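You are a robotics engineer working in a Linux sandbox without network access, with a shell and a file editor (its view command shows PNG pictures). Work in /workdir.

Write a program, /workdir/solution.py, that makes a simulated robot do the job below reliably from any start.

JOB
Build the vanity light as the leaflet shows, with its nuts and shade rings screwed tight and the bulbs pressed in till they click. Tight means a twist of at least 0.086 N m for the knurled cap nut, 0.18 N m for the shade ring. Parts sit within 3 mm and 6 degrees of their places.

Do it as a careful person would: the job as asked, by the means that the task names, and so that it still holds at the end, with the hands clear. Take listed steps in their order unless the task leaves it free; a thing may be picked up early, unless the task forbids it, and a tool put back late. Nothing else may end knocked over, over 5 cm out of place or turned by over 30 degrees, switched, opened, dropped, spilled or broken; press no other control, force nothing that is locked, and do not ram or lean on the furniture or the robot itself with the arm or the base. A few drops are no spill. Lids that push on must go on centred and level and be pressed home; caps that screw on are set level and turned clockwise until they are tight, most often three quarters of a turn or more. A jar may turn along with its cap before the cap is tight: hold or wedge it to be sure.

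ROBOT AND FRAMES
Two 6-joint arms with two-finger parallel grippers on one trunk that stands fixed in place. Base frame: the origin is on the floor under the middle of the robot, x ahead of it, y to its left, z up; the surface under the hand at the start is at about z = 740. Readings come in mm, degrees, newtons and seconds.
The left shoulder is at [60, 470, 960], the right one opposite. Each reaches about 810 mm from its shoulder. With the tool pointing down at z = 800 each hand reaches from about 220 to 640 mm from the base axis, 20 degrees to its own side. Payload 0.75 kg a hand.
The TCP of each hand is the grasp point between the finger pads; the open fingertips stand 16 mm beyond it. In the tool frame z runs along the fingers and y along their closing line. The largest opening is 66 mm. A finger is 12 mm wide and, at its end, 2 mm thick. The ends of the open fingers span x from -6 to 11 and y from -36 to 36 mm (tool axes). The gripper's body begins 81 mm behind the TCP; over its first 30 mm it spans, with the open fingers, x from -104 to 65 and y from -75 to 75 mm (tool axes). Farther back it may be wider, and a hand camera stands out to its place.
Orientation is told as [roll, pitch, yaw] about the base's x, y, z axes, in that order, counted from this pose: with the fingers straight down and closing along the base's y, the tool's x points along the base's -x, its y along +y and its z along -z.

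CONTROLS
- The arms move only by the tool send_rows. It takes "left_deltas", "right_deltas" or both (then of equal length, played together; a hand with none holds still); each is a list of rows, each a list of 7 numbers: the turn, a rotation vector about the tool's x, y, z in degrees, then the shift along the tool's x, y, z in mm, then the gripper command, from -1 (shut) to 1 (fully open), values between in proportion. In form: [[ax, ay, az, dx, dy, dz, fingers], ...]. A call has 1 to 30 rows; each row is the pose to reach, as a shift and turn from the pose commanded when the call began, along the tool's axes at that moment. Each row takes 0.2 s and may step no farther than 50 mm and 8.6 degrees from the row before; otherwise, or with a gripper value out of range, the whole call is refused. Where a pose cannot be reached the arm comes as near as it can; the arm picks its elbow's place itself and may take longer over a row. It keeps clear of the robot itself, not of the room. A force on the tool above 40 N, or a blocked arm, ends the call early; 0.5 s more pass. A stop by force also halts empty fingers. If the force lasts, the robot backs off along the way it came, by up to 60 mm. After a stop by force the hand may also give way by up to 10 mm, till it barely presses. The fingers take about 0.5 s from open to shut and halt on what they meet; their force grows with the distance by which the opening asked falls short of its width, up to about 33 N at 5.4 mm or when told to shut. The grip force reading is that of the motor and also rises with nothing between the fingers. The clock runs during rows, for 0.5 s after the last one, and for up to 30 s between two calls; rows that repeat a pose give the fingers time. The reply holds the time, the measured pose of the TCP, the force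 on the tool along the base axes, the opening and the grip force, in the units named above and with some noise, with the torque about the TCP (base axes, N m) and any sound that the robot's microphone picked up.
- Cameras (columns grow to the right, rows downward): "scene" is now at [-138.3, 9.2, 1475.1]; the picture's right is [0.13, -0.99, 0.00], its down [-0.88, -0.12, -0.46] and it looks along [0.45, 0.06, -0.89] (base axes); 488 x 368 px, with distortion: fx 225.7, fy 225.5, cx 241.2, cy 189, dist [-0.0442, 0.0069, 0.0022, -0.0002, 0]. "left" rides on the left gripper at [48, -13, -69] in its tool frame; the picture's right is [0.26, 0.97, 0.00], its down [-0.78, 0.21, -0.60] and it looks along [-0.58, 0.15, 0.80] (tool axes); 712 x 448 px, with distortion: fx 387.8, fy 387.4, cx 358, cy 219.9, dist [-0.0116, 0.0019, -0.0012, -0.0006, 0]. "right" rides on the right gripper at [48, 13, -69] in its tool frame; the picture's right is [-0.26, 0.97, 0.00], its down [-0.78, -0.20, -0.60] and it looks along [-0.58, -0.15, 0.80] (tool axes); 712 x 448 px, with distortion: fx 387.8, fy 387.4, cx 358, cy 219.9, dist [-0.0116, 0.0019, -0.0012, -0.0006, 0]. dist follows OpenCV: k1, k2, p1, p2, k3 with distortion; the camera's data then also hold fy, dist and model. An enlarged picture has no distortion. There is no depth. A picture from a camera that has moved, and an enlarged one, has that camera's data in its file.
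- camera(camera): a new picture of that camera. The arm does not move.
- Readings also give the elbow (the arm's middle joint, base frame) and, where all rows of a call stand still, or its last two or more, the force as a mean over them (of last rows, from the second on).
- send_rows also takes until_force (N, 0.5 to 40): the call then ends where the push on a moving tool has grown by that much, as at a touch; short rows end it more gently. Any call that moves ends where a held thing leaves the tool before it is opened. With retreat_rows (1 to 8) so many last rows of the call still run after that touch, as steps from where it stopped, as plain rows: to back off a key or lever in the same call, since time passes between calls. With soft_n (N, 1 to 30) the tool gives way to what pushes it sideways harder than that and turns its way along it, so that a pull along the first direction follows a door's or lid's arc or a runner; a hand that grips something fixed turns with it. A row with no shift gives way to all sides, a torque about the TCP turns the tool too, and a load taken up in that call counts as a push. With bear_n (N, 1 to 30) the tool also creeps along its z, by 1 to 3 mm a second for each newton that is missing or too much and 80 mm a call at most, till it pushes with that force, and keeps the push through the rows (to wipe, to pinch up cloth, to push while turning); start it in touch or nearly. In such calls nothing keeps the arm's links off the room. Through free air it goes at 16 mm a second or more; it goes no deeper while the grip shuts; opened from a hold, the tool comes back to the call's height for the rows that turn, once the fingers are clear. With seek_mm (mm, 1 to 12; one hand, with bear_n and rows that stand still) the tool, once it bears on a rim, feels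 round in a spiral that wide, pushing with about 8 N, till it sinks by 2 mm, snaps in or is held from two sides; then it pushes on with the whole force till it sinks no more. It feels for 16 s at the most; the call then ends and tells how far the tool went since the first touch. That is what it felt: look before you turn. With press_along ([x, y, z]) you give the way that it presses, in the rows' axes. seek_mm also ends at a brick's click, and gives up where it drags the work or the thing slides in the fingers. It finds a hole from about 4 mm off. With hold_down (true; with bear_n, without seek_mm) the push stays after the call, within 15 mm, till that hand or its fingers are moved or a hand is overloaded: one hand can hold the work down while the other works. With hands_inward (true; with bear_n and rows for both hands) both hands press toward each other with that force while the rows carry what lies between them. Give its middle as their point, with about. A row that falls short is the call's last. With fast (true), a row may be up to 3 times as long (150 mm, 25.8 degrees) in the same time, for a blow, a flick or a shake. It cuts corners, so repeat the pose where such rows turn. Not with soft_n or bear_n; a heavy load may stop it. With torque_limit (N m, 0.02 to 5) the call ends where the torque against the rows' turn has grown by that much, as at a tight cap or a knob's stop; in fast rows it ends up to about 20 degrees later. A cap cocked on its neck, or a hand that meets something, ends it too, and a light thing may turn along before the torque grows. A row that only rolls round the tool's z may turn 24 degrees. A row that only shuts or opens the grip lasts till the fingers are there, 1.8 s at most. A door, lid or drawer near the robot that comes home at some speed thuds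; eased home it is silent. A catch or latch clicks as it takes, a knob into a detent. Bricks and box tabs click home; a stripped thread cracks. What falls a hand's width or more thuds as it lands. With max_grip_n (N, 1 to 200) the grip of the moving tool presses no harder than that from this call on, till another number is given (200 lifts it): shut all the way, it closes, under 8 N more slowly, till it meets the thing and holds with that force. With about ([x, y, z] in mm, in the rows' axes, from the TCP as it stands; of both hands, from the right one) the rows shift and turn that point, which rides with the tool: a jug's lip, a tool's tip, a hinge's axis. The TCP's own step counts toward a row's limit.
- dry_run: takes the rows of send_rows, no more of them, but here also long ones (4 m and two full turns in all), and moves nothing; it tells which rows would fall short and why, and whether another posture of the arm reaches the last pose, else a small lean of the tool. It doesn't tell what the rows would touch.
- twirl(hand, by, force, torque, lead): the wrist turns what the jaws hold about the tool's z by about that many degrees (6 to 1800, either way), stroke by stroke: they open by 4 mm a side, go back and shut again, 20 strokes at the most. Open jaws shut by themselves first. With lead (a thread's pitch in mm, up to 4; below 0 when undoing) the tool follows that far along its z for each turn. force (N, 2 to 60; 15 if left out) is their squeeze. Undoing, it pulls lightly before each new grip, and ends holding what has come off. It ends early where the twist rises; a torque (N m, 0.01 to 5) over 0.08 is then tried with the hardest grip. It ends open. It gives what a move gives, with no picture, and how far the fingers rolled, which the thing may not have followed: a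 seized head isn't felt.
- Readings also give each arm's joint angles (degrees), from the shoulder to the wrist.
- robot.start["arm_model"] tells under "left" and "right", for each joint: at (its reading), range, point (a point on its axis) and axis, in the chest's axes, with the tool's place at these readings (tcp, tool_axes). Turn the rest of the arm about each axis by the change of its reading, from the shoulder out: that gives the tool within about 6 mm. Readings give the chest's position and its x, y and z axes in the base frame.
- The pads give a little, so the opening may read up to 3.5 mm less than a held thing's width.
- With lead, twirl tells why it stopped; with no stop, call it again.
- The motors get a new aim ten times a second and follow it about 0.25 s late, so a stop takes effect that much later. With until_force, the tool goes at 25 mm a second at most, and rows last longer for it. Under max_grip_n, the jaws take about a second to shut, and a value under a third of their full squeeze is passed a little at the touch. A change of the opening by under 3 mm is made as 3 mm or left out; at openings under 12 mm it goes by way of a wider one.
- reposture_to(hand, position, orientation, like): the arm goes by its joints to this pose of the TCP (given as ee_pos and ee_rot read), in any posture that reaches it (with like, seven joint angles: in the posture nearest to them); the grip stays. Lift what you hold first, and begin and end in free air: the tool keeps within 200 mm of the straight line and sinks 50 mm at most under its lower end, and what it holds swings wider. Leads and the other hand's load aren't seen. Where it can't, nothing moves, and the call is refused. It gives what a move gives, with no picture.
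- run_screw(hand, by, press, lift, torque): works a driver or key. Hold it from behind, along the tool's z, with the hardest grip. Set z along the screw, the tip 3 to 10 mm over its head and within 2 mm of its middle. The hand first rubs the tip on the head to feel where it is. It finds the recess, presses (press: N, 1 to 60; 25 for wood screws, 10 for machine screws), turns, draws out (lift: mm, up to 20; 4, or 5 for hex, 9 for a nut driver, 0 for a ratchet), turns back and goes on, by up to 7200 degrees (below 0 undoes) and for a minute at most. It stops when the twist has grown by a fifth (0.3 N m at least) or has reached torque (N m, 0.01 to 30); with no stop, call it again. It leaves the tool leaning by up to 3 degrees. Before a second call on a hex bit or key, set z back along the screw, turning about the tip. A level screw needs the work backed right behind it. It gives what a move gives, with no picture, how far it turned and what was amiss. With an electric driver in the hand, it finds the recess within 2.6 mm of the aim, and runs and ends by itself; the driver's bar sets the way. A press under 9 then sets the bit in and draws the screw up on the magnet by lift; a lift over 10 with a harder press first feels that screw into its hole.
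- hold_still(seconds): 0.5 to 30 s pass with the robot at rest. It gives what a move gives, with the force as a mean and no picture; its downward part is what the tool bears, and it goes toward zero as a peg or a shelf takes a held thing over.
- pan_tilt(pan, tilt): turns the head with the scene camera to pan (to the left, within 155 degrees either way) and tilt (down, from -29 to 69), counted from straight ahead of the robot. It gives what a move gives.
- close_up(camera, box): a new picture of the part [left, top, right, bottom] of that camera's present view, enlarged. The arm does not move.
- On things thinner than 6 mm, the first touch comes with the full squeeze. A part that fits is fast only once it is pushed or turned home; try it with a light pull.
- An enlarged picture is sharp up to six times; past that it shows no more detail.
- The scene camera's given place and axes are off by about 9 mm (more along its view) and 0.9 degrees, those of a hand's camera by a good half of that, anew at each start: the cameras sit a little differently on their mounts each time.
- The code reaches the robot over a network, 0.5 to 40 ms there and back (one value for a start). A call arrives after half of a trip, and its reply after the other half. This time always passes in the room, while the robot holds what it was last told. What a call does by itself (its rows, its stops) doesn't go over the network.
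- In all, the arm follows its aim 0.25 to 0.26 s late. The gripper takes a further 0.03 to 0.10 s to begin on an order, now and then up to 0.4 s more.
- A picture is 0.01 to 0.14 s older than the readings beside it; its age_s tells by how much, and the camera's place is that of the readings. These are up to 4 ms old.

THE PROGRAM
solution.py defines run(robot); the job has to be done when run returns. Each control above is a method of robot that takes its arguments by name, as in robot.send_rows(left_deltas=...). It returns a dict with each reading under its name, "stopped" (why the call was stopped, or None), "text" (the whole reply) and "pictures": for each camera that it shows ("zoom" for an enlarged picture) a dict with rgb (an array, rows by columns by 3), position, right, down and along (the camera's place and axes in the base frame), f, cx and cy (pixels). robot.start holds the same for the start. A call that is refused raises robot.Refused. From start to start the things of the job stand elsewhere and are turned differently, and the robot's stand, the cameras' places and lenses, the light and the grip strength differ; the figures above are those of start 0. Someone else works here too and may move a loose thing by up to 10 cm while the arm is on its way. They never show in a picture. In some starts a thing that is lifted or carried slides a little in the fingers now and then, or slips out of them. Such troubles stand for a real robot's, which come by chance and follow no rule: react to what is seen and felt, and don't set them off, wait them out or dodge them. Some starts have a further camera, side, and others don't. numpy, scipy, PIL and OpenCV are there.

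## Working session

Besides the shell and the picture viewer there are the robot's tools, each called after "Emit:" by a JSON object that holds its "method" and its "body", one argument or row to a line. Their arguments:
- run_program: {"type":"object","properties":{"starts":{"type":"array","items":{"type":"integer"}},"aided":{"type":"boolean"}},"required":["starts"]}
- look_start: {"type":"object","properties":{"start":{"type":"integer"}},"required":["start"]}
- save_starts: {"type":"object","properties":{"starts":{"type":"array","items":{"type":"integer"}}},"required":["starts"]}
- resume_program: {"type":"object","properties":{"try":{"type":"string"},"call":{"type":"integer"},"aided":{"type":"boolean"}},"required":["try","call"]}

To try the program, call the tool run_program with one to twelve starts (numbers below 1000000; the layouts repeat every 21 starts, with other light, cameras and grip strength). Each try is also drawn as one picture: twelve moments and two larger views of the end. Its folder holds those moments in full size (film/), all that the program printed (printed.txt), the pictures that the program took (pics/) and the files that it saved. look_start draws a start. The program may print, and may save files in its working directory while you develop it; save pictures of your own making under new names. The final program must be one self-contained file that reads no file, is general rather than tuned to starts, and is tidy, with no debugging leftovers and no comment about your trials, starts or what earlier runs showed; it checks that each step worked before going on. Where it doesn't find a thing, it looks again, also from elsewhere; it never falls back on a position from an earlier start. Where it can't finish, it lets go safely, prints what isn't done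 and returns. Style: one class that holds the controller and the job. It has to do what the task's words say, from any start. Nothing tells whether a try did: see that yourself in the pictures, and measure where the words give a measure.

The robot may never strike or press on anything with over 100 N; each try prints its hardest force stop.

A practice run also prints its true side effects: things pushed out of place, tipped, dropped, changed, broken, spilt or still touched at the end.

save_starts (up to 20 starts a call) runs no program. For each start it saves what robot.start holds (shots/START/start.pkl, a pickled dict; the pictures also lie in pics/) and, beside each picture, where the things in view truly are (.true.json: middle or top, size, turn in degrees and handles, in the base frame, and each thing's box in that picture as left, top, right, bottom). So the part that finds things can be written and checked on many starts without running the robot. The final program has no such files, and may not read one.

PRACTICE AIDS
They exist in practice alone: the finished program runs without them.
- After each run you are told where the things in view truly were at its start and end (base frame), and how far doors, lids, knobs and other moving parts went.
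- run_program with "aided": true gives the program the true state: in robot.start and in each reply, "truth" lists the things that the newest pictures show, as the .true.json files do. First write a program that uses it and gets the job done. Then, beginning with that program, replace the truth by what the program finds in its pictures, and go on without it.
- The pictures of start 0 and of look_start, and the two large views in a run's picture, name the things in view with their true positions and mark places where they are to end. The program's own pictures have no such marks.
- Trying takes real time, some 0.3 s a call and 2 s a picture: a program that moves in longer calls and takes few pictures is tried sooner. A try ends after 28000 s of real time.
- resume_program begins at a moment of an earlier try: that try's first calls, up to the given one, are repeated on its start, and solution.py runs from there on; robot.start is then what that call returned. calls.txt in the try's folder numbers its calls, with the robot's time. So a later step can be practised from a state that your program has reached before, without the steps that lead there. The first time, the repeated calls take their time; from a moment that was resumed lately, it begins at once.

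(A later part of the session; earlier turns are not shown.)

```bash
cd /workdir && cat src/plan.py src/look.py
```

```text
    # ------------------------------------------------------------ planning

    def standing(self, without=None):
        """The parts that are in no hand."""
        return [part for part in self.parts if part is not without and not any(arm.held and arm.held.part is part for arm in self.arms)]

    def relief(self, parts):
        """Height maps of the table with these parts: one with room for the fingers, one with room for the hand."""
        solids = self.in_the_way(parts) + [(shape, self.mat @ T) for shape, T in ON_MAT if shape is PEG]
        heights = np.full(MAP_SIZE, TABLE, np.float32)
        (front, back), width = LEAFLET_SIDES
        leaflet = [(((x, back), width), MAT + 1.8 * (x - front)) for x in range(front, back - 20, 8)]
        for (xs, ys), z in [(MAT_SIDES, MAT), (WALL_SIDES, WALL_TOP)] + leaflet:
            corners = carry(self.mat, [(xs[i], ys[j], 0) for i, j in ((0, 0), (0, 1), (1, 1), (1, 0))])
            cv2.fillConvexPoly(heights, np.column_stack(cells(corners)[::-1]).astype(np.int32), z)
        (x0, y0), (x1, y1) = np.transpose(cells(np.transpose(TRUNK_SIDES)))
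        heights[x0:x1, y0:y1] = TRUNK_TOP
        for shape, T in solids:
            if not hasattr(shape, "skin"):
                shape.skin = skin(shape, 3.5)
            X = carry(T, shape.skin)
            np.maximum.at(heights, cells(X), X[:, 2])
        tight, wide = (cv2.dilate(heights, cv2.getStructuringElement(cv2.MORPH_ELLIPSE, (n, n))) for n in (5, 13))
        return Record(tight=tight, wide=wide)

    def effort(self, arm, poses, opening, ground):
        """How awkward it is for the arm to take the tool through poses (an array: steps, choices, 4, 4).
        The first step is where the work is done. Postures on the way to which the arm was blocked are shunned."""
        q, distance = self.joints(arm, poses)
        able = ((q > LIMITS[0]) & (q < LIMITS[1])).all((0, -1)) & (distance < REACH).all(0) & (np.ptp(q[..., 5], axis=0) < 1)
        shunned = sum(np.maximum(1 - abs(q[:, able] - other).max(-1) / 0.7, 0).max(0, initial=0) for other in arm.blocked)
        q, distance, poses = q[0, able], distance[:, able], poses[:, able]
        touch = np.maximum(overlap(ground.tight, poses, finger_points(opening)), 0).max(0, initial=0)
        knock = np.maximum(overlap(ground.wide, poses, BODY) + 8, 0).max(0, initial=0)
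        lean = np.degrees(np.arccos(np.clip(-poses[0, :, 2, 2], -1, 1)))
        cost = np.full(able.shape, np.inf)
        cost[able] = (np.maximum(distance[0] - 530, 0) ** 2 / 400 + np.maximum(distance.max(0) - 575, 0) / 6 + (lean / 28) ** 2
                      + np.maximum(0.6 - q[:, 4], 0) * 10 + 0.7 * abs(q[:, 3]) + 0.25 * abs(q[:, 5]) + np.maximum(abs(q[:, 5]) - 2.6, 0) * 10
                      + np.where(touch < 14, touch, 4 * touch) + 0.7 * knock + np.maximum(knock - 10, 0) * 3
                      + np.maximum(260 - distance.min(0, initial=260), 0) / 4 + 8 * shunned)
        return cost

    def stances(self, arm, kind, P, grips, ground, rises=None):
        """For each grip, the cost of the best way to hold a part at P, and the part's pose spun for that way.
        The hand comes along its fingers; with rises, it also comes down from those heights."""
        angles = np.radians(np.arange(0, 360, 180 if kind == "bar" else 10))
        spun = np.array([P @ pose(R=R) for R in spins(2, angles)])
        T = (spun[:, None] @ np.array([grip.T for grip in grips])).reshape(-1, 4, 4)
        steps = [T, backed(T, 25), backed(T, STAND_OFF)] + [pose(UP * rise) @ T for rise in rises or ()]
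        cost = self.effort(arm, np.array(steps), grips[0].opening, ground).reshape(len(angles), -1)
        return cost.min(0), spun[cost.argmin(0)]

    def slot_options(self, arm, kind, grips, ground):
        spec, options = KINDS[kind], []
        tilt = pose(R=spins(1, math.radians(spec.tilt)))
        for slot in self.slots:
            if slot.kind == kind and slot.part is None:
                cost, poses = self.stances(arm, kind, self.fixture @ pose([0, slot.y, spec.rest]),
                                           [regrip(grip, tilt @ grip.T) for grip in grips], ground, [spec.entry - spec.rest + 25])
                options.append(Record(cost=1.3 * cost, poses=poses @ tilt, slot=slot))
        return options

    def resting_places(self, kind, arms, ground, lie=False):
        """Free places within reach of these arms, as poses of a part that stands or lies there."""
        X, room = [], []
        for sides, level in [(MAT_SIDES, MAT)] + [(BESIDE_MAT, TABLE)] * (kind == "bulb"):
            X.append(carry(self.mat, box_points(*sides, (level - MAT,) * 2, 12)))
            room.append(cv2.distanceTransform((abs(ground.tight - level) < 2).astype(np.uint8), cv2.DIST_L2, 5)[cells(X[-1])] * CELL)
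        X, room = np.concatenate(X), np.concatenate(room) - {"bulb": 45, "bar": 100}.get(kind, SHAPES[kind].size)
        if kind == "bulb":
            room = np.minimum(room, (carry(inverse(self.mat), X)[:, 0] - TABLE_SIDES[0][0] - 90) / 2)
        far = np.array([np.linalg.norm((X - arm.shoulder)[:, :2], axis=1) for arm in arms])
        cost = (np.maximum(abs(far - 400) - 90, 0) ** 2).sum(0) / 2000 + np.maximum(30 - room, 0) / 4 + 1e3 * (room < 6)
        places = []
        while len(places) < (2 if lie else 4) and cost.min() < 100:
            places.append(X[np.argmin(cost)])
            cost[np.linalg.norm(X - places[-1], axis=1) < 50] = np.inf
        if lie:
            return [lying(kind, place, heading) for place in places for heading in np.arange(8) * math.pi / 4]
        return [pose(place, self.mat) for place in places]

    def relay_options(self, arm, kind, grips, ground):
        """Places where the arm can put a part down so that it, or the other arm, takes it from there to a slot."""
        options, own = [], KINDS[kind].grips
        lie = kind == "bulb" or min(lean_of(grip.T) for grip in grips) > 74
        tips = np.array([pose() if lie else tipped(kind, grip) for grip in grips])
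        grips = [regrip(grip, tip @ grip.T) for tip, grip in zip(tips, grips)]
        for taker in self.arms:
            onward = np.min([option.cost for option in self.slot_options(taker, kind, own, ground)], 0) + [g.cost for g in own]
            useful = [grip for grip, cost in zip(own, onward) if cost < 40]
            for P in self.resting_places(kind, (arm, taker), ground, lie) if useful else ():
                then = (self.stances(taker, kind, P, useful, ground)[0] + onward[onward < 40]).min()
                if then < 60:
                    cost, poses = self.stances(arm, kind, P, grips, ground, [30])
                    options.append(Record(cost=cost + then + RELAY_COST, poses=poses @ tips, slot=None))
        return options

    def cheapest(self, arm, part, grips, before, early, beat=np.inf):
        """The best grip and goal, given what each grip has cost before: a slot, or else a place on the way.
        A part that is taken early goes to another place, which stays in reach when the shades are on."""
        ghosts = [Record(kind=part.kind, T=part.T, slot=None)] + SHADES_ON * (part.kind in ("ring", "bulb"))
        ground = self.relief(self.standing(part) + ghosts * early)
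        chosen = np.flatnonzero(before < before.min() + 20)
        grips, before = [grips[k] for k in chosen], before[chosen]
        options = [] if early or grips[0].squashes else self.slot_options(arm, part.kind, grips, ground)
        if before.min() + RELAY_COST + 2 < min([beat] + [(option.cost + before).min() for option in options]):
            options += self.relay_options(arm, part.kind, grips, ground)
        if not options:
            return Record(cost=np.inf)
        option = min(options, key=lambda option: (option.cost + before).min())
        k = np.argmin(option.cost + before)
        return Record(cost=option.cost[k] + before[k], grip=chosen[k], goal=option.poses[k], slot=option.slot)

    def grips_for(self, part):
        threaded = part.kind == "gasket" and (part.T[2, 3] > MAT + 25 or np.linalg.norm(self.past_peg(part.T[:3, 3])) < 46)
        return RIM_GRIPS if threaded else KINDS[part.kind].grips

    def grip_costs(self, arm, part, ground):
        grips = self.grips_for(part)
        cost, poses = self.stances(arm, part.kind, part.T, grips, ground)
        return cost + [grip.cost + 3 * part.failed.count(k) + 2 * len(part.failed) for k, grip in enumerate(grips)], poses

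    def plan_pick(self, parts, early):
        """Which of these parts to take next, with which arm and how."""
        choices, best = [], Record(cost=np.inf, part=parts[0])
        for part in parts:
            ground = self.relief(self.standing(part))
            choices += [(arm, part, *self.grip_costs(arm, part, ground)) for arm in self.arms]
        for arm, part, cost, poses in sorted(choices, key=lambda choice: choice[2].min()):
            if cost.min() < best.cost:
                way = self.cheapest(arm, part, self.grips_for(part), cost, early, best.cost)
                if way.cost < best.cost:
                    best = Record(cost=way.cost, arm=arm, part=part, grip=way.grip, P=poses[way.grip], way=way)
        return best

    def cost_among(self, part, others):
        """The cost of the best grip on a part among these others."""
        ground = self.relief([other for other in others if other is not part])
        return min(self.grip_costs(arm, part, ground)[0].min() for arm in self.arms)

    def shut_in(self):
        """The loose rings that would be much harder to take once the shades are on."""
        later = [part for part in self.parts if part.kind != "shade"] + SHADES_ON
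        return [ring for ring in self.loose("ring") if self.cost_among(ring, later) > self.cost_among(ring, self.parts) + RELAY_COST]

    def blockers(self, part):
        """The loose parts without which this one would be much easier to take."""
        now = self.cost_among(part, self.parts)
        near = [other for other in self.standing(part) if not other.slot and np.linalg.norm(other.T[:3, 3] - part.T[:3, 3]) < 220]
        return [one for one in near if self.cost_among(part, [other for other in self.parts if other is not one]) < now - 25]

    def perched(self):
        """The bulbs whose globes lie so near the mat's edge that they may roll off it."""
        return [bulb for bulb in self.loose("bulb") if not bulb.failed and -28 < self.past_mat(carry(bulb.T, UP * GLOBE))[0] < 8]

    def loose(self, kind):
        return [part for part in self.parts if part.kind == kind and not part.slot]

    def blur(self, arm, T, point):
        """How far off a point of the fixture may be after a look from the tool pose T."""
        marks, trust, _ = self.landmarks()
        screens = [(SHAPES[part.kind], part.T) for part in self.standing() if not part.slot]
        screens += [(solid, T) for solid in finger_screens(arm.gap)]
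        if arm.held:
            screens.append((SHAPES[arm.held.part.kind], T @ arm.held.T))
        view = Record(**{**vars(arm.lens), "T": T @ arm.mount})
        edges = edges_of(view, [(shape, self.fixture @ P) for shape, P in marks], screens, 10)
        rows = normal_rows(view, edges, point)
        doubt = np.linalg.inv(rows.T * trust[edges.owner] @ rows / 8 + np.linalg.inv(spread_of(2, 0.5)))
        return math.sqrt(doubt[0, 0] + doubt[1, 1])

    def lookout(self, arm, hover, slot):
        """A pose near the one over a post, from which the post's place can be told best."""
        post, ground = carry(self.fixture, [0, slot.y, KINDS[slot.kind].entry]), self.relief(self.standing())
        sideways = [np.zeros(3)] + [spins(2, k * math.pi / 4)[:, 0] * way for way in (45, 90) for k in range(8)]
        best = (np.inf, shifted(hover, UP * 30))
        for shift in [side + UP * rise for side in sideways for rise in (25, 55)]:
            way = np.array([shifted(hover, shift * [t, t, 1]) for t in (1, 0.5, 0)])
            cost = self.effort(arm, way[:, None], arm.gap, ground)[0] / 30 + np.linalg.norm(shift) / 250
            if cost < best[0] and overlap(ground.tight, way @ arm.held.T, skin(SHAPES[slot.kind], 12)).max() < -10:
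                best = min(best, (cost + self.blur(arm, way[0], post), way[0]), key=lambda pair: pair[0])
        return best[1]

    def over_post(self, slot, height):
        """An arm, and a pose for it with the fingertips at that height of a post and the last joint's axis
        through the post there, as upright as the reach allows."""
        point = carry(self.fixture, [0, slot.y, height])
        arm = self.nearest_arm(point)
        bearing = math.atan2(*(point - arm.shoulder)[1::-1])
        for lean in np.radians(np.arange(0, 25, 0.5)):
            T = pose(point, spins(2, bearing) @ spins(1, -lean) @ DOWN) @ pose([0, 0, -FINGERTIP]) @ moved(pose(), arm.error[12:])
            if self.joints(arm, T)[1] < 590:
                return arm, T
        raise Hitch("the fixture is out of reach")

    # ------------------------------------------------------------ looking

    def snap(self, arm, box=None):
        """A picture from the hand, or an enlarged part of it."""
        if box is None:
            view = view_of(self.robot.camera(camera=arm.name)["pictures"][arm.name])
        else:
            view = view_of(self.robot.close_up(camera=arm.name, box=[float(v) for v in box])["pictures"]["zoom"])
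        view.arm, view.q, view.gap, view.enlarged = arm, arm.q, arm.gap, box is not None
        return self.placed(view)

    def placed(self, view):
        """Gives a view its camera's pose and what blocks it, by the present calibration."""
        view.tool = self.tool(view.arm, view.q)
        view.T = view.tool @ view.arm.mount
        view.screens = [(solid, view.tool) for solid in finger_screens(view.gap)]
        return view

    def find_mount(self, arm, views):
        """Finds how the camera sits on the hand from where the fingers show."""
        rgb = np.median([view.rgb for view in views], 0).astype(np.uint8)
        still = [Record(**{**vars(view), "T": pose(), "screens": []}) for view in views]
        blend = Record(**{**vars(still[0]), "image": smoothed(rgb)})
        solids = [(solid, inverse(camera_mount(arm.side))) for solid in fingers(views[0].gap)]
        starts = [(score, pose(np.r_[shift * (100 + depth) / blend.f, depth])) for depth in range(-16, 17, 4)
                  for score, shift in scored_shifts(blend, edges_of(blend, [(s, shifted(T, UP * depth)) for s, T in solids]), 90, 2)]
        fits = [fit_body([blend], solids, T, spread_of(6, 0.6), reaches=(14, 8, 4, 2), prior=pose())
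                for _, T in sorted(starts, key=lambda start: -start[0])[:8]]
        fit = fit_body(still, solids, max(fits, key=lambda f: f.score).T, spread_of(5, 0.5), reaches=(4, 2, 2), prior=pose())
        arm.mount = camera_mount(arm.side) @ inverse(fit.T)
        return fit.score

    def pose_of(self, part):
        """Where a part is: on the fixture, in a hand or by itself."""
        arm = next((arm for arm in self.arms if arm.held and arm.held.part is part), None)
        return self.tool(arm) @ arm.held.T if arm else self.fixture @ part.T if part.slot else part.T

    def landmarks(self):
        """The solids that show the fixture's place, in its frame; how far each can be trusted, since some parts
        sit with play; and the loose parts that hide them."""
        marks, trust, screens = list(FIXTURE), [1.0] * len(FIXTURE), []
        for part in self.parts:
            if part.slot:
                shows = part.slot.done and part.kind not in ("bar", "cup")
                marks.append((SHAPES[part.kind] if shows else blank(SHAPES[part.kind]), part.T))
                trust.append(1.0 if part.kind in THREADS else 0.12)
            else:
                screens.append((SHAPES[part.kind], self.pose_of(part)))
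        return marks, np.array(trust), screens

    def fit_fixture(self, view, guesses, spread, radius):
        """The best fit of the fixture within radius pixels of any guessed pose, or None if it is out of sight."""
        marks, trust, screens = self.landmarks()
        starts = []
        for T in guesses:
            edges = edges_of(view, [(shape, T @ P) for shape, P in marks], screens + view.screens, 7)
            if len(edges.X) >= 25:
                middle, share = edges.X.mean(0), min(1, len(edges.X) / 200) ** 0.3
                starts += [(score * share, shifted(T, on_level(view, project(view, middle) + shift, middle[2]) - middle), T)
                           for score, shift in (scored_shifts(view, edges, radius, 2) if radius > 16 else [(1, 0)])]
        fits = [fit_body([view], marks, start, spread, screens, (12, 8, 4, 2), T, trust)
                for _, start, T in sorted(starts, key=lambda start: -start[0])[:4]]
        return max(fits, key=lambda fit: fit.score * min(1, fit.count / 200) ** 0.3, default=None)

    def sight_fixture(self, view, least=25, score=0.38):
        """Fits the fixture where it is expected, or else round about, and learns from that. Tells whether it
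        was there, or None if too little of it is in sight."""
        J, scatter = self.sighting_model(view)
        spread = 3 * (J @ self.doubt @ J.T + scatter)
        edges = edges_of(view, [(shape, self.fixture @ T) for shape, T in FIXTURE], view.screens, 10)
        rows = normal_rows(view, edges, self.fixture[:3, 3])
        radius = min(2 * math.sqrt(((rows @ spread) * rows).sum(1).max(initial=0)), 70)
        yaws = (0, -0.05, 0.05) if spread[5, 5] > 0.04 ** 2 else (0,)
        fit = self.fit_fixture(view, [moved(self.fixture, [0, 0, 0, 0, 0, yaw]) for yaw in yaws], spread, radius)
        if fit is None or fit.count < least:
            self.note('    fixture hidden')  #dbg
            return None
        if fit.score < 0.58:
            guesses = [shifted(self.fixture, shift) for shift in box_points((-18, 18), (-24, 24), (0, 0), 6)]
            other = self.fit_fixture(view, guesses, spread + spread_of([6, 6, 3], 1), 22)
            fit = other if other and other.score > fit.score + 0.1 and other.count > max(least, 0.6 * fit.count) else fit
        if fit.score < (max(score, 0.5) if self.surprise(view, fit) > 16 else score):
            self.note('    fixture not seen %.2f n%d' % (fit.score, fit.count))  #dbg
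            self.unsettle_arm(view.arm, 0.2)
            return False
        self.calibrate(view, fit)
        return True

    def fit_part(self, view, kind, guesses, spread, slack, screens=(), tries=3):
        """The best fit of a part to a view, from the likeliest of the guessed poses and their shifts by up to slack mm."""
        shape, starts, screens = SHAPES[kind], [], list(screens)

        def merit(score, count, T):
            """A nut looks much alike from both ends, so the way of the first guess is favoured."""
            if kind != "nut":
                return score * count ** 0.15
            return score * count ** 0.3 * (1.08 if T[:3, 2] @ guesses[0][:3, 2] > 0.8 else 1)

        for T in guesses:
            middle = carry(T, shape.middle)
            edges, scale = edges_of(view, [(shape, T)], screens + view.screens), carry(inverse(view.T), middle)[2] / view.f[0]
            for score, shift in scored_shifts(view, edges, slack / scale, 2) if len(edges.X) > 10 else []:
                starts.append((merit(score, len(edges.X), T), pose(middle + view.T[:3, :2] @ shift * scale, T), pose(middle, T)))
        fits = [fit_body([view], [(shape, pose(-shape.middle))], start, spread, screens, (8, 5, 3, 2), prior)
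                for _, start, prior in sorted(starts, key=lambda start: -start[0])[:tries]]
        fit = max(fits, key=lambda fit: merit(fit.score, fit.count, fit.T), default=Record(T=guesses[0] @ pose(shape.middle), score=0.0, count=0))
        fit.T = fit.T @ pose(-shape.middle)
        return self.judged(fit, view, kind, screens)

    @staticmethod
    def judged(fit, view, kind, screens):
        """Gives a fit its worth, which also counts its colour and how much of the part shows."""
        shape = SHAPES[kind]
        fit.kind, fit.view, fit.place = kind, view, carry(fit.T, shape.middle)
        step = 5 * max(np.linalg.norm(fit.place - view.T[:3, 3]) - 0.5 * min(shape.size, 100), 40) / view.f[0]
        fit.share = fit.count / len(outline(shape, carry(inverse(fit.T), view.T[:3, 3]), step)[0])
        colour, (low, high) = colour_of(view, shape, fit.T, screens + view.screens), np.transpose([*COLOURS[kind], (-0.9, 9)])
        odd = np.linalg.norm(colour - np.clip(colour, low, high))
        near = np.linalg.norm(fit.place - view.T[:3, 3]) < 220
        shown = min(1, fit.share / (0.45 if kind == "bar" else 0.65) * (1 + 0.3 * near))
        fit.worth = fit.score * shown ** 0.6 / (1 + (odd / (0.9 if near else 0.3)) ** 2)
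        return fit

    def sight_load(self, view):
        """Measures how the part lies in the fingers. If that is not nearly as it was thought, the way has to be planned anew."""
        held = view.arm.held
        kind, was, by_side = held.part.kind, held.T, held.part.kind in ("gasket", "shade")
        axes = np.kron(np.eye(2), view.tool[:3, :3])
        spread = axes @ spread_of([2.5, 1.0 + 3 * by_side, 2.5], [2.5 + 2.5 * by_side, 5, 2.5]) @ axes.T
        rolls, fits = np.arange(-2, 3) * 0.12 if by_side else (0,), []
        for swings, slack in ((0, 6), (2, 6), (7, 14)):
            guesses = [view.tool @ pose([3, 0, 12], turn([a, 0.15 * b, 0])) @ pose([-3, 0, -12]) @ was
                       for a in rolls for b in range(-swings, swings + 1)]
            fits.append(self.fit_part(view, kind, guesses, spread, slack, tries=5))
            if swings and fits[-1].score > 0.55:
                break
        fit = max(fits, key=lambda fit: fit.score - 0.004 * degrees_between(fit.T[:3, 2], (view.tool @ was)[:3, 2]))
        self.note('    load %.2f n%d' % (fit.score, fit.count), difference(inverse(view.tool) @ fit.T, held.T) * D6, 'at', (inverse(view.tool) @ fit.T)[:3, 3], 'gap', view.gap)  #dbg
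        if fit.score > 0.35:
            held.T = inverse(view.tool) @ fit.T
        if fit.score <= 0.35 or degrees_between(was[:3, 2], held.T[:3, 2]) > 10:
            held.misses += 1
            raise Hitch(f"the {kind} lies otherwise in the fingers")

    def sight_post(self, view, slot):
        """The best fit of a slot's part to its post, and its height there. A gasket may hang on the socket's edge."""
        spec = KINDS[slot.kind]
        guesses = [pose([0, slot.y, z]) for z in np.arange(spec.seat, spec.entry + 1, 5)]
        if slot.kind == "gasket":
            guesses += [pose([0, slot.y, 72.5], turn(tilt * R[:, 0])) for tilt in (0.38, 0.68) for R in spins(2, np.arange(12) * math.pi / 6)]
        fit = self.fit_part(view, slot.kind, [self.fixture @ T for T in guesses], spread_of([1.5, 1.5, 4], [4, 4, 1]), 3,
                            self.in_the_way(self.standing(slot.part)))
        fit.height = fit.T[2, 3] - MAT
        self.note('    seat %.2f %.2f n%d' % (fit.worth, fit.score, fit.count), (inverse(self.fixture) @ fit.T)[:3, 3] - [0, slot.y, 0], 'tilt %.1f' % degrees_between(fit.T[:3, 2], UP), 'want', spec.seat)  #dbg
        return fit
```

```bash
cd /workdir && cat src/work.py
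```

```text
    # ------------------------------------------------------------ taking and putting down

    def sight_part(self, arm, part, P):
        """Measures a loose part from close by. Returns its pose, spun as nearly like P as can be."""
        view, kind = self.snap(arm), part.kind
        self.sight_fixture(view, least=120)
        place = carry(P, (BALL if kind == "bulb" else SHAPES[kind]).middle)
        guesses = [P @ pose([0, y, 0]) for y in range(-160, 161, 20)] if kind == "bar" else [P] + self.rests(kind, place, 12)
        spread = ASKEW if part.askew else self.spread_at_rest(kind, place)
        fit = self.fit_part(view, kind, guesses, spread, 18, self.in_the_way(self.standing(part)), tries=5)
        self.note('    part %.2f %.2f n%d' % (fit.worth, fit.score, fit.count), difference(fit.T, P)[:3], 'axis', fit.T[:3, 2], 'z %.1f' % fit.T[2, 3])  #dbg
        if fit.worth < 0.42:
            self.forget(part, phantom=True)
            raise Hitch(f"the {kind} is not where it was")
        part.T = fit.T
        return fit.T if kind == "bar" else pose(fit.T[:3, 3], swing(P[:3, 2], fit.T[:3, 2]) @ P[:3, :3])

    def pick(self, parts, early=False):
        """Takes the handiest of these parts, or first what is in its way. If it lies otherwise than was thought,
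        the grip is planned anew."""
        for _ in range(4):
            plan = self.plan_pick(parts, early)
            blockers = self.blockers(plan.part) if plan.cost > 40 and not early and plan.part.waits < 2 else []
            if blockers:
                plan.part.waits += 1
                return self.pick(blockers, early=True)
            if plan.cost > 150:
                self.forget(plan.part, phantom=True)
                raise Hitch(f"no {plan.part.kind} can be reached")
            arm, part, grip = plan.arm, plan.part, self.grips_for(plan.part)[plan.grip]
            self.note('PICK', part.kind, arm.name, 'cost %.1f' % plan.cost, 'grip', plan.grip, plan.P[:3, 3], self.told(arm, plan.P @ grip.T), 'to', plan.way.slot.y if plan.way.slot else plan.way.goal[:2, 3])  #dbg
            self.fly(arm, backed(plan.P @ grip.T, STAND_OFF), grip.opening)
            P, parts = self.sight_part(arm, part, plan.P), [part]
            if degrees_between(P[:3, 2], plan.P[:3, 2]) < 8 and np.linalg.norm(P[:3, 3] - plan.P[:3, 3]) < 20:
                break
        part.failed.append(plan.grip)
        self.take(arm, part, P, grip, early)
        part.failed.pop()

    def take(self, arm, part, P, grip, early):
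        """Goes on to a part at the pose P, grips it and lifts it."""
        T = P @ grip.T
        q, distance = self.joints(arm, T)
        if distance > REACH + 3 or abs(q - np.clip(q, *LIMITS)).max() > 0.03:
            raise Hitch(f"the {part.kind} is out of reach")
        above = shifted(T, UP * 2.5 * grip.squashes)
        self.go(arm, backed(T, 32), above, pace=0.25)
        self.settle(arm, above, [3, 0, FINGERTIP], 1.3 if grip.squashes else 2.2)
        if grip.squashes:
            self.sink_to(arm, T[2, 3])
        self.grip(arm, 0, free=False, max_grip_n=200)
        self.note('    gap', arm.gap, 'high %.1f' % (self.tool(arm)[2, 3] - T[2, 3]))  #dbg
        if not grip.gaps[0] < arm.gap < grip.gaps[1]:
            self.let_go(arm, grip.opening)
            raise Hitch(f"the fingers missed the {part.kind}")
        held = inverse(self.tool(arm)) @ P
        held = shifted(held, [0, -(held @ grip.T @ pose([3, 0, FINGERTIP]))[1, 3], 0])
        if not grip.squashes or self.ease_up(arm, held[:3, 3]):
            arm.held = Record(part=part, T=held, grip=grip, early=early, misses=0, doubts=0)
            self.go(arm, self.tool(arm, self.raised(arm, self.tool(arm), 25)), pace=0.3, free=False, max_grip_n=200)
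        if not arm.held or self.tool(arm)[2, 3] < T[2, 3] + 12:
            self.let_go(arm, grip.opening)
            raise Hitch(f"the {part.kind} does not come up")

    def sink_to(self, arm, height):
        """Lowers the tool the last few millimetres to a height."""
        for _ in range(3):
            above = self.tool(arm)[2, 3] - height
            if above > 1.2:
                self.go(arm, shifted(self.tool(arm), -UP * above), pace=0.2, free=False)

    def ease_up(self, arm, point):
        """Lifts a gasket off its peg or socket in small steps of the shoulder, while the wrist keeps it from rubbing there.
        It collapses as it comes free: the fingers need time to follow, and must not clamp the peg then.
        Tells whether it came up."""
        start, shoulder = carry(self.tool(arm), point), arm.q[1]
        for count in range(1, 17):
            gone = carry(self.tool(arm), point) - start
            self.note('      ease', gone, arm.gap)  #dbg
            if gone[2] > (10.5 if arm.gap < 45 else 24):
                return True
            q = arm.q + self.wrist_step(arm, point, -gone, np.eye(6)[1] * -EASE * (1 if gone[2] > 0.5 else 0.4))
            q[1] = shoulder - count * EASE
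            self.follow((arm, [(q, None)]), free=False, max_grip_n=200 if arm.gap > 45 else 7)
        return False

    def let_go(self, arm, opening):
        """Opens the fingers and draws them back."""
        arm.held = None
        if arm.opening != opening:
            self.grip(arm, opening, free=False)
        T = self.tool(arm)
        self.go(arm, backed(T, 20), self.tool(arm, self.raised(arm, backed(T, STAND_OFF), 1)), pace=0.6)

    def deliver(self, arm):
        """Takes the held part to its post, or to a place from which it can be taken there."""
        held = arm.held
        way = self.cheapest(arm, held.part, [regrip(held.grip, inverse(held.T))], np.zeros(1), held.early)
        if way.cost > 150 or held.misses > 3:
            way = self.way_down(arm)
        self.note('DELIVER', held.part.kind, 'cost %.1f' % way.cost, way.slot.y if way.slot else way.goal[:2, 3], self.told(arm, way.goal @ inverse(held.T)))  #dbg
        if way.slot:
            self.insert(arm, way.slot, inverse(self.fixture) @ way.goal)
        else:
            self.put_down(arm, way.goal)

    def way_down(self, arm):
        """A free place for the held part that needs the least turn of the hand."""
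        kind, P = arm.held.part.kind, self.pose_of(arm.held.part)
        places = self.resting_places(kind, [arm], self.relief(self.standing()), kind == "bulb")
        if not places:
            raise Hitch(f"there is no room for the {kind}")
        goal = min(places, key=lambda T: degrees_between(T[:3, 2], P[:3, 2]))
        return Record(cost=0, slot=None, goal=pose(goal[:3, 3], swing(P[:3, 2], goal[:3, 2]) @ P[:3, :3]))

    def put_down(self, arm, goal):
        held = arm.held
        self.fly(arm, shifted(goal, UP * 25) @ inverse(held.T))
        view = self.snap(arm)
        if held.misses < 6 and not held.grip.squashes:
            self.sight_load(view)
        self.sight_fixture(view, least=120)
        T = goal @ inverse(held.T)
        T = shifted(T, UP * max(MAT + 4 - carry(T, finger_points(arm.gap))[:, 2].min(), 0))
        self.go(arm, shifted(T, UP * 6), shifted(T, UP * -1.5), pace=0.3, free=False)
        self.note('    put down', difference(self.pose_of(held.part), goal) * D6)  #dbg
        P = self.pose_of(held.part)
        held.part.T = pose([*P[:2, 3], MAT], swing(P[:3, 2], UP) @ P[:3, :3]) if goal[2, 2] > 0.8 else pose([*P[:2, 3], goal[2, 3]], goal)
        held.part.askew = False
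        self.let_go(arm, held.grip.opening)

    # ------------------------------------------------------------ mounting

    def insert(self, arm, slot, spun):
        """Lowers the held part onto its post and lets go."""
        spec, held = KINDS[slot.kind], arm.held

        def at(height):
            return self.fixture @ pose([11 * spun[0, 2], slot.y + 11 * spun[1, 2], height], spun) @ inverse(held.T)

        self.fly(arm, self.lookout(arm, at(spec.entry + 4), slot))
        view = self.snap(arm)
        self.sight_load(view)
        seen = self.sight_fixture(view)
        if not seen and held.doubts < (1 if seen is None else 3):
            held.doubts += 1
            arm.blocked.append(arm.q)
            return self.look_at_fixture(arm)
        hover = at(spec.entry + 3.5)
        self.go(arm, pose([*hover[:2, 3], max(view.tool[2, 3] - 10, hover[2, 3] + 12)], hover), hover, pace=0.6)
        self.settle(arm, hover, held.T[:3, 3], 0.6 if slot.kind == "nut" else 1.0)
        slot.clicks = self.clicks
        height = self.hook_on(arm, at) if slot.kind == "gasket" else self.lower(arm, at, spec)
        self.unsettle_fixture(0.7, 0.15)
        if height > spec.caught:
            held.misses += 1
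            self.go(arm, at(spec.entry + 15), pace=0.4)
            raise Hitch(f"the {slot.kind} did not go onto its post")
        self.mount(held.part, slot, spun)
        if slot.kind == "gasket":
            inward = shifted(self.tool(arm), unit(self.pose_of(held.part)[:3, 2] * [1, 1, 0]) * 3 + UP * 2)
            arm.held = None
            self.grip(arm, held.grip.opening, free=False)
            self.go(arm, inward, pace=0.2, free=False)
        self.let_go(arm, held.grip.opening)
        slot.done = spec.top is not None and height < spec.seat + 3.5

    def hook_on(self, arm, at):
        """A gasket that is lowered blindly catches on the socket's edge. So it comes tipped, its low side is drawn
        against the socket, from where it falls home if the inner finger is clear. Returns the height of its foot."""
        rest, part = MAT + SOCKET_TOP + 2.5 - carry(at(0), finger_points(arm.gap))[:, 2].min(), arm.held.part
        goal = at(rest) @ arm.held.T
        self.go(arm, at(rest), pace=0.2, free=False)
        if self.pose_of(part)[2, 3] > goal[2, 3] + 1.5:
            self.sink_to(arm, at(rest)[2, 3] + 0.5)
        self.note('    tipped', (inverse(self.fixture) @ self.pose_of(part))[:3, 3], 'gap', arm.gap, 'tips %.1f' % (carry(self.tool(arm), finger_points(arm.gap))[:, 2].min() - MAT))  #dbg
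        draw = goal[:3, 3] - 20 * goal[:3, 2] - self.pose_of(part)[:3, 3]
        self.follow((arm, [(arm.q + self.wrist_step(arm, arm.held.T[:3, 3], draw), None)]), free=False)
        self.note('    drawn', (inverse(self.fixture) @ self.pose_of(part))[:3, 3], 'gap', arm.gap)  #dbg
        return self.pose_of(part)[2, 3] - MAT

    def check_seat(self, slot):
        """Looks whether a part that was let go above its seat has fallen home, and pushes it down if not.
        One that will not go, like a gasket that hangs steeply on its socket, is to be taken off again."""
        spec, part = KINDS[slot.kind], slot.part
        arm = self.nearest_arm(carry(self.fixture, [0, slot.y, 0]))
        if slot.tries or np.linalg.norm(self.tool(arm)[:3, 3] - carry(self.fixture, [0, slot.y, 130])) > 70:
            arm = self.take_post(slot, SOCKET_TOP + 12, OPENING, (0, 90, 45, -45)[slot.tries % 4], 0)[0]
        else:
            slot.tries += 1
        view = self.snap(arm)
        self.sight_fixture(view)
        fit = self.sight_post(view, slot)
        seen = fit.worth > 0.48 or (fit.worth > 0.3 and fit.score > 0.75 if slot.kind == "gasket" else fit.score > 0.45)
        slot.done = seen and fit.height < spec.seat + 5
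        if slot.done:
            return
        if slot.tries < 7 and (slot.kind != "gasket" or seen and degrees_between(fit.T[:3, 2], UP) < 31):
            return self.push_home(slot, fit.T[:3, 2] * [1, 1, 0])
        if seen:
            part.T, part.slot, slot.part, part.askew = fit.T, None, None, True
        elif slot.tries > 3:
            self.forget(part)
        raise Hitch(f"the {slot.kind} is not seen on its seat")

    def mount(self, part, slot, spun=None):
        """Notes that a part is on its post, though not yet home."""
        part.T = pose([0, slot.y, getattr(KINDS[slot.kind], "seat" if slot.kind == "gasket" else "rest")], spun if slot.kind == "bar" else None)
        part.slot, slot.part, slot.turned, slot.snug, slot.tries = slot, part, 0.0, False, 0

    def lower(self, arm, at, spec):
        """Lowers the held part in steps, as long as it follows, and feels for the way where it has stuck.
        Returns the height of its foot, or that of the post if it has come down beside it."""
        for goal in [level for level in (spec.entry - 6, spec.entry - 16) if level > spec.rest + 2] + [spec.rest - 1]:
            self.go(arm, at(goal), pace=0.25, free=False)
            height = goal + self.tool(arm)[2, 3] - at(goal)[2, 3]
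            self.note('    lower to %.1f: %.1f' % (goal, height), (inverse(self.fixture) @ self.pose_of(arm.held.part))[:2, 3], self.reply[arm.name + '_force'])  #dbg
            if height > goal + 3.5 or self.reply["stopped"]:
                break
        if height > spec.caught and (arm.held.misses or height < spec.entry + 1.5):
            self.follow((arm, [(None, None)] * 3), free=False, bear_n=4, seek_mm=3, press_along=(-self.tool(arm)[2, :3]).tolist())
            *beside, height = carry(inverse(at(0) @ arm.held.T), self.pose_of(arm.held.part)[:3, 3])
            height = height if math.hypot(*beside) < 8.5 else spec.entry
            self.note('    sought %.1f' % height, (inverse(self.fixture) @ self.pose_of(arm.held.part))[:2, 3])  #dbg
            if spec.rest + 4 < height < spec.caught:
                self.go(arm, shifted(self.tool(arm), UP * (spec.rest - height)), pace=0.25, free=False)
        return height

    def take_post(self, slot, height, opening, roll, pad):
        """Brings the fingers to just over a post, with the last joint at roll degrees and its axis pad mm
        beside the post's. Returns the arm, and its pose with the fingertips at that height."""
        for look in (True, False):
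            arm, T = self.over_post(slot, height)
            T = self.tool(arm, np.r_[self.joints(arm, T)[0][:5], math.radians(roll)]) @ pose([-pad, 0, 0])
            if look:
                self.fly(arm, self.tool(arm, self.raised(arm, T @ pose([0, 0, -45]), 1)), opening)
                if self.sight_fixture(self.snap(arm)) is False and slot.tries > 1:
                    slot.tries = 0
                    self.look_at_fixture(arm)
                    raise Hitch("the fixture was not where it had been")
        self.note('POST', slot.kind, slot.y, arm.name, self.told(arm, T))  #dbg
        slot.tries += 1
        return arm, T

    def push_home(self, slot, lean):
        """Pushes down a part that has stuck on its socket, with a finger on each side of the socket. The finger on
        the high side of a part that leans levels it, and draws it to the middle."""
        spec, (arm, T) = KINDS[slot.kind], self.over_post(slot, SOCKET_TOP)
        x, y, _ = lean @ T[:3, :3]
        roll = (math.degrees(self.joints(arm, T)[0][5] + math.atan2(-x, y)) + 90) % 180 - 90
        arm, T = self.take_post(slot, SOCKET_TOP + 14, 42, roll, 4.5)
        aside = lean * 3 / max(np.linalg.norm(lean), 0.25)
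        self.go(arm, shifted(T, aside), pace=0.4)
        self.settle(arm, shifted(T, aside), [4, 0, FINGERTIP], 1.0)
        self.go(arm, shifted(T, aside - UP * 7), shifted(T, -aside - UP * 17), shifted(T, UP * (spec.top - SOCKET_TOP - 20)),
                pace=0.07, free=False)
        height = carry(inverse(self.fixture) @ self.tool(arm), [4, 0, FINGERTIP])[2]
        self.note('    pushed to %.1f' % height, 'want', spec.top, self.reply[arm.name + '_force'])  #dbg
        self.unsettle_fixture(1, 0.3)
        self.let_go(arm, 42)
        if not -3.5 < height - spec.top < 4.5:
            raise Hitch(f"the {slot.kind} was not felt on its seat")
        slot.done = slot.kind != "gasket"

    def roll(self, arm, end, opening, step=23.9, **options):
        """Sets the grip, and then turns the last joint alone to the angle end, in steps (degrees)."""
        aim, by = arm.aim, end - math.degrees(arm.aim[5])
        angles = np.linspace(0, by, min(math.ceil(abs(by) / step), 29) + 1)[int(opening == arm.opening):]
        rows = [[0, 0, float(angle), 0, 0, 0, 2 * opening / OPENING - 1] for angle in angles]
        arm.aim, arm.opening, arm.way[5] = np.r_[aim[:5], math.radians(end)], opening, by > 0
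        self.take_readings(self.robot.send_rows(**{arm.name + "_deltas": rows}, **options))

    def take_thread(self, slot, foot, roll, pad):
        """Brings open fingers down round a nut or a ring whose foot is at that height."""
        thread = THREADS[slot.kind]
        arm, T = self.take_post(slot, max(foot + thread.grip[0], KINDS[slot.kind].seat + 7), thread.opening, roll, pad)
        self.go(arm, T @ pose([0, 0, -20]), T, pace=0.4)
        self.settle(arm, T, [0, 0, FINGERTIP], 0.8)
        return arm

    def holds_thread(self, arm, slot):
        """Whether the fingers grip the nut or ring squarely, clear of what is below it."""
        spec, thread = KINDS[slot.kind], THREADS[slot.kind]
        tips = carry(inverse(self.fixture) @ self.tool(arm), [0, 0, FINGERTIP]) - [0, slot.y, 0]
        self.note('      grip', arm.gap, tips, 'twist %.3f' % self.twist(arm), 'turned %.0f' % slot.turned)  #dbg
        return (abs(arm.gap - thread.width) < 2 and np.linalg.norm(tips[:2]) < 7.5
                and spec.seat + 1.5 < tips[2] < slot.part.T[2, 3] + thread.grip[1])

    def leave_thread(self, arm, slot):
        self.unsettle_fixture(2, 0.5)
        self.relax(arm, arm.q, THREADS[slot.kind].opening, max_grip_n=200)
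        self.let_go(arm, THREADS[slot.kind].opening)

    def run_down(self, slot):
        """Turns a nut or a ring clockwise, stroke by stroke, till it meets its seat or the hand has to be set anew."""
        spec, thread = KINDS[slot.kind], THREADS[slot.kind]
        arm, strokes = self.take_thread(slot, slot.part.T[2, 3], -160, 0.8), 0
        level = arm.q[1:3]
        while strokes < 12:
            self.relax(arm, np.r_[arm.q[0], level, arm.q[3:]], 0, max_grip_n=thread.squeeze)
            bare = arm.gap < thread.width - 8
            if not self.holds_thread(arm, slot):
                break
            before, near = arm.q[5], slot.turned > thread.turns - 450
            self.roll(arm, 135, 0, 10.5 if near else 23.9, torque_limit=thread.stop)
            strokes, slot.tries = strokes + 1, 0
            slot.turned += max(math.degrees(arm.q[5] - before), 60)
            slot.part.T[2, 3] = np.interp(slot.turned, [0, thread.turns], [spec.rest, spec.seat])
            if not self.holds_thread(arm, slot) or self.reply["stopped"] or self.twist(arm) > 0.6 * thread.tight:
                slot.snug = slot.turned > 0.7 * thread.turns
                break
            self.roll(arm, -160, thread.opening)
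        self.leave_thread(arm, slot)
        if not strokes:
            if slot.tries > (1 if bare else 3):
                self.forget(slot.part)
            raise Hitch(f"the fingers missed the {slot.kind} on its post")
        if slot.turned > thread.turns + 900:
            slot.snug = True
            raise Hitch(f"the {slot.kind} does not meet its seat")

    def tighten(self, slot):
        """Turns a nut or a ring on in small steps, with the hardest grip, till the torque proves it tight."""
        thread, twists = THREADS[slot.kind], [0.0]
        arm = self.take_thread(slot, slot.part.T[2, 3], -25, 3.5)
        self.relax(arm, arm.q, 0, max_grip_n=200)
        while self.holds_thread(arm, slot) and len(twists) * thread.step < 50:
            slot.done = min(twists[-2:]) > 0.7 * thread.tight and np.mean(twists[-2:]) > thread.tight
            if slot.done:
                slot.part.T[2, 3] = KINDS[slot.kind].seat
                break
            self.roll(arm, math.degrees(arm.aim[5]) + thread.step, 0)
            twists.append(self.twist(arm))
        self.leave_thread(arm, slot)
        if not slot.done:
            slot.snug = max(twists) > 0.7 * thread.tight
            raise Hitch(f"the {slot.kind} is not tight yet")

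    def twist(self, arm):
        """The torque with which the part resists a clockwise turn."""
        return -float(self.tool(arm)[:3, 2] @ self.reply[arm.name + "_ft_torque"])

    def press(self, slot):
        """Presses a bulb down by its top till it clicks, and steers against the arm's drift under that load."""
        arm, T = self.take_post(slot, KINDS["bulb"].rest + GLOBE + 21.4, 14, 0, 5)
        hover, aside = shifted(T, UP * 6), np.zeros(3)
        self.go(arm, hover, pace=0.4)
        self.settle(arm, hover, [4, 0, FINGERTIP], 1.0)
        for depth in (4, 8, 12, 16, 21, 27, 34, 41):
            self.go(arm, shifted(T, aside - UP * depth), pace=0.2, free=False)
            *drift, sunk = (T - self.tool(arm))[:3, 3]
            aside[:2] += 0.6 * np.array(drift)
            self.note('    press', depth, difference(self.tool(arm), T) * D6, self.reply[arm.name + '_force'])  #dbg
            if self.clicks > slot.clicks or self.reply["stopped"] or sunk > 10:
                break
        self.unsettle_fixture(1, 0.3)
        self.let_go(arm, 14)
        self.grip(arm, OPENING)
        fit = self.sight_post(self.snap(arm), slot)
        if self.clicks == slot.clicks and slot.tries < 3:
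            if sunk > 10 and fit.score < 0.5:
                self.forget(slot.part)
            raise Hitch("the bulb did not click")
        if self.clicks == slot.clicks:
            print("A bulb was pressed three times, but no click was heard.")
        slot.part.T[2, 3], slot.done = KINDS["bulb"].seat, True

    # ------------------------------------------------------------ the job

    def finish(self, slot):
        """Takes a part that is on its post a step further home."""
        if slot.kind in THREADS:
            (self.tighten if slot.snug else self.run_down)(slot)
        else:
            (self.press if slot.kind == "bulb" else self.check_seat)(slot)

    def advance(self, kind):
        """Takes the next step toward having all parts of a kind mounted."""
        holder = next((arm for arm in self.arms if arm.held), None)
        begun = next((slot for slot in self.slots if slot.part and not slot.done), None)
        if holder:
            self.deliver(holder)
        elif self.lost:
            self.search(self.lost.pop())
        elif begun:
            self.finish(begun)
        elif self.perched() and kind != "bulb":
            self.pick(self.perched(), early=True)
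        elif not self.loose(kind):
            self.search(kind)
        elif kind == "shade" and len(self.loose(kind)) == 3 and self.shut_in():
            self.pick(self.shut_in(), early=True)
        else:
            self.pick(self.loose(kind))

    def persist(self, done, step, *arguments):
        """Repeats a step till done() holds. It gives up after too many hitches or steps."""
        hitches = 0
        for _ in range(90):
            if done():
                return
            try:
                step(*arguments)
            except (Hitch, self.robot.Refused) as hitch:
                self.note('HITCH', hitch)  #dbg
                hitches += 1
                if not isinstance(hitch, Hitch):
                    self.take_bearings()
                if hitches > 14:
                    raise
        raise Hitch("the work does not get on")

    def build(self):
        self.persist(lambda: self.parts, self.survey)
        for kind in KINDS:
            self.persist(lambda: all(slot.done for slot in self.slots if slot.kind == kind), self.advance, kind)
            for arm in self.arms:
                arm.blocked.clear()

    def withdraw(self, arm):
        """Sets down what the hand holds, and takes the hand out of the way."""
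        if arm.held:
            arm.held.misses += 2
            self.put_down(arm, self.way_down(arm).goal)
        self.fly(arm, self.parking(arm), OPENING)
        arm.parked = True

    def work(self):
        try:
            self.build()
        except (Hitch, self.robot.Refused) as hitch:
            print(f"Stopped: {hitch}.")
        for arm in sorted(self.arms, key=lambda arm: not arm.held) if self.fixture is not None else ():
            try:
                self.persist(lambda: arm.parked and not arm.held, self.withdraw, arm)
            except (Hitch, self.robot.Refused) as hitch:
                print(f"The {arm.name} hand could not be withdrawn: {hitch}.")
        undone = [slot.kind for slot in self.slots if not slot.done]
        print("Not done: " + ", ".join(undone) + "." if undone else "The vanity light is built.")


def run(robot):
    VanityLight(robot).work()
```

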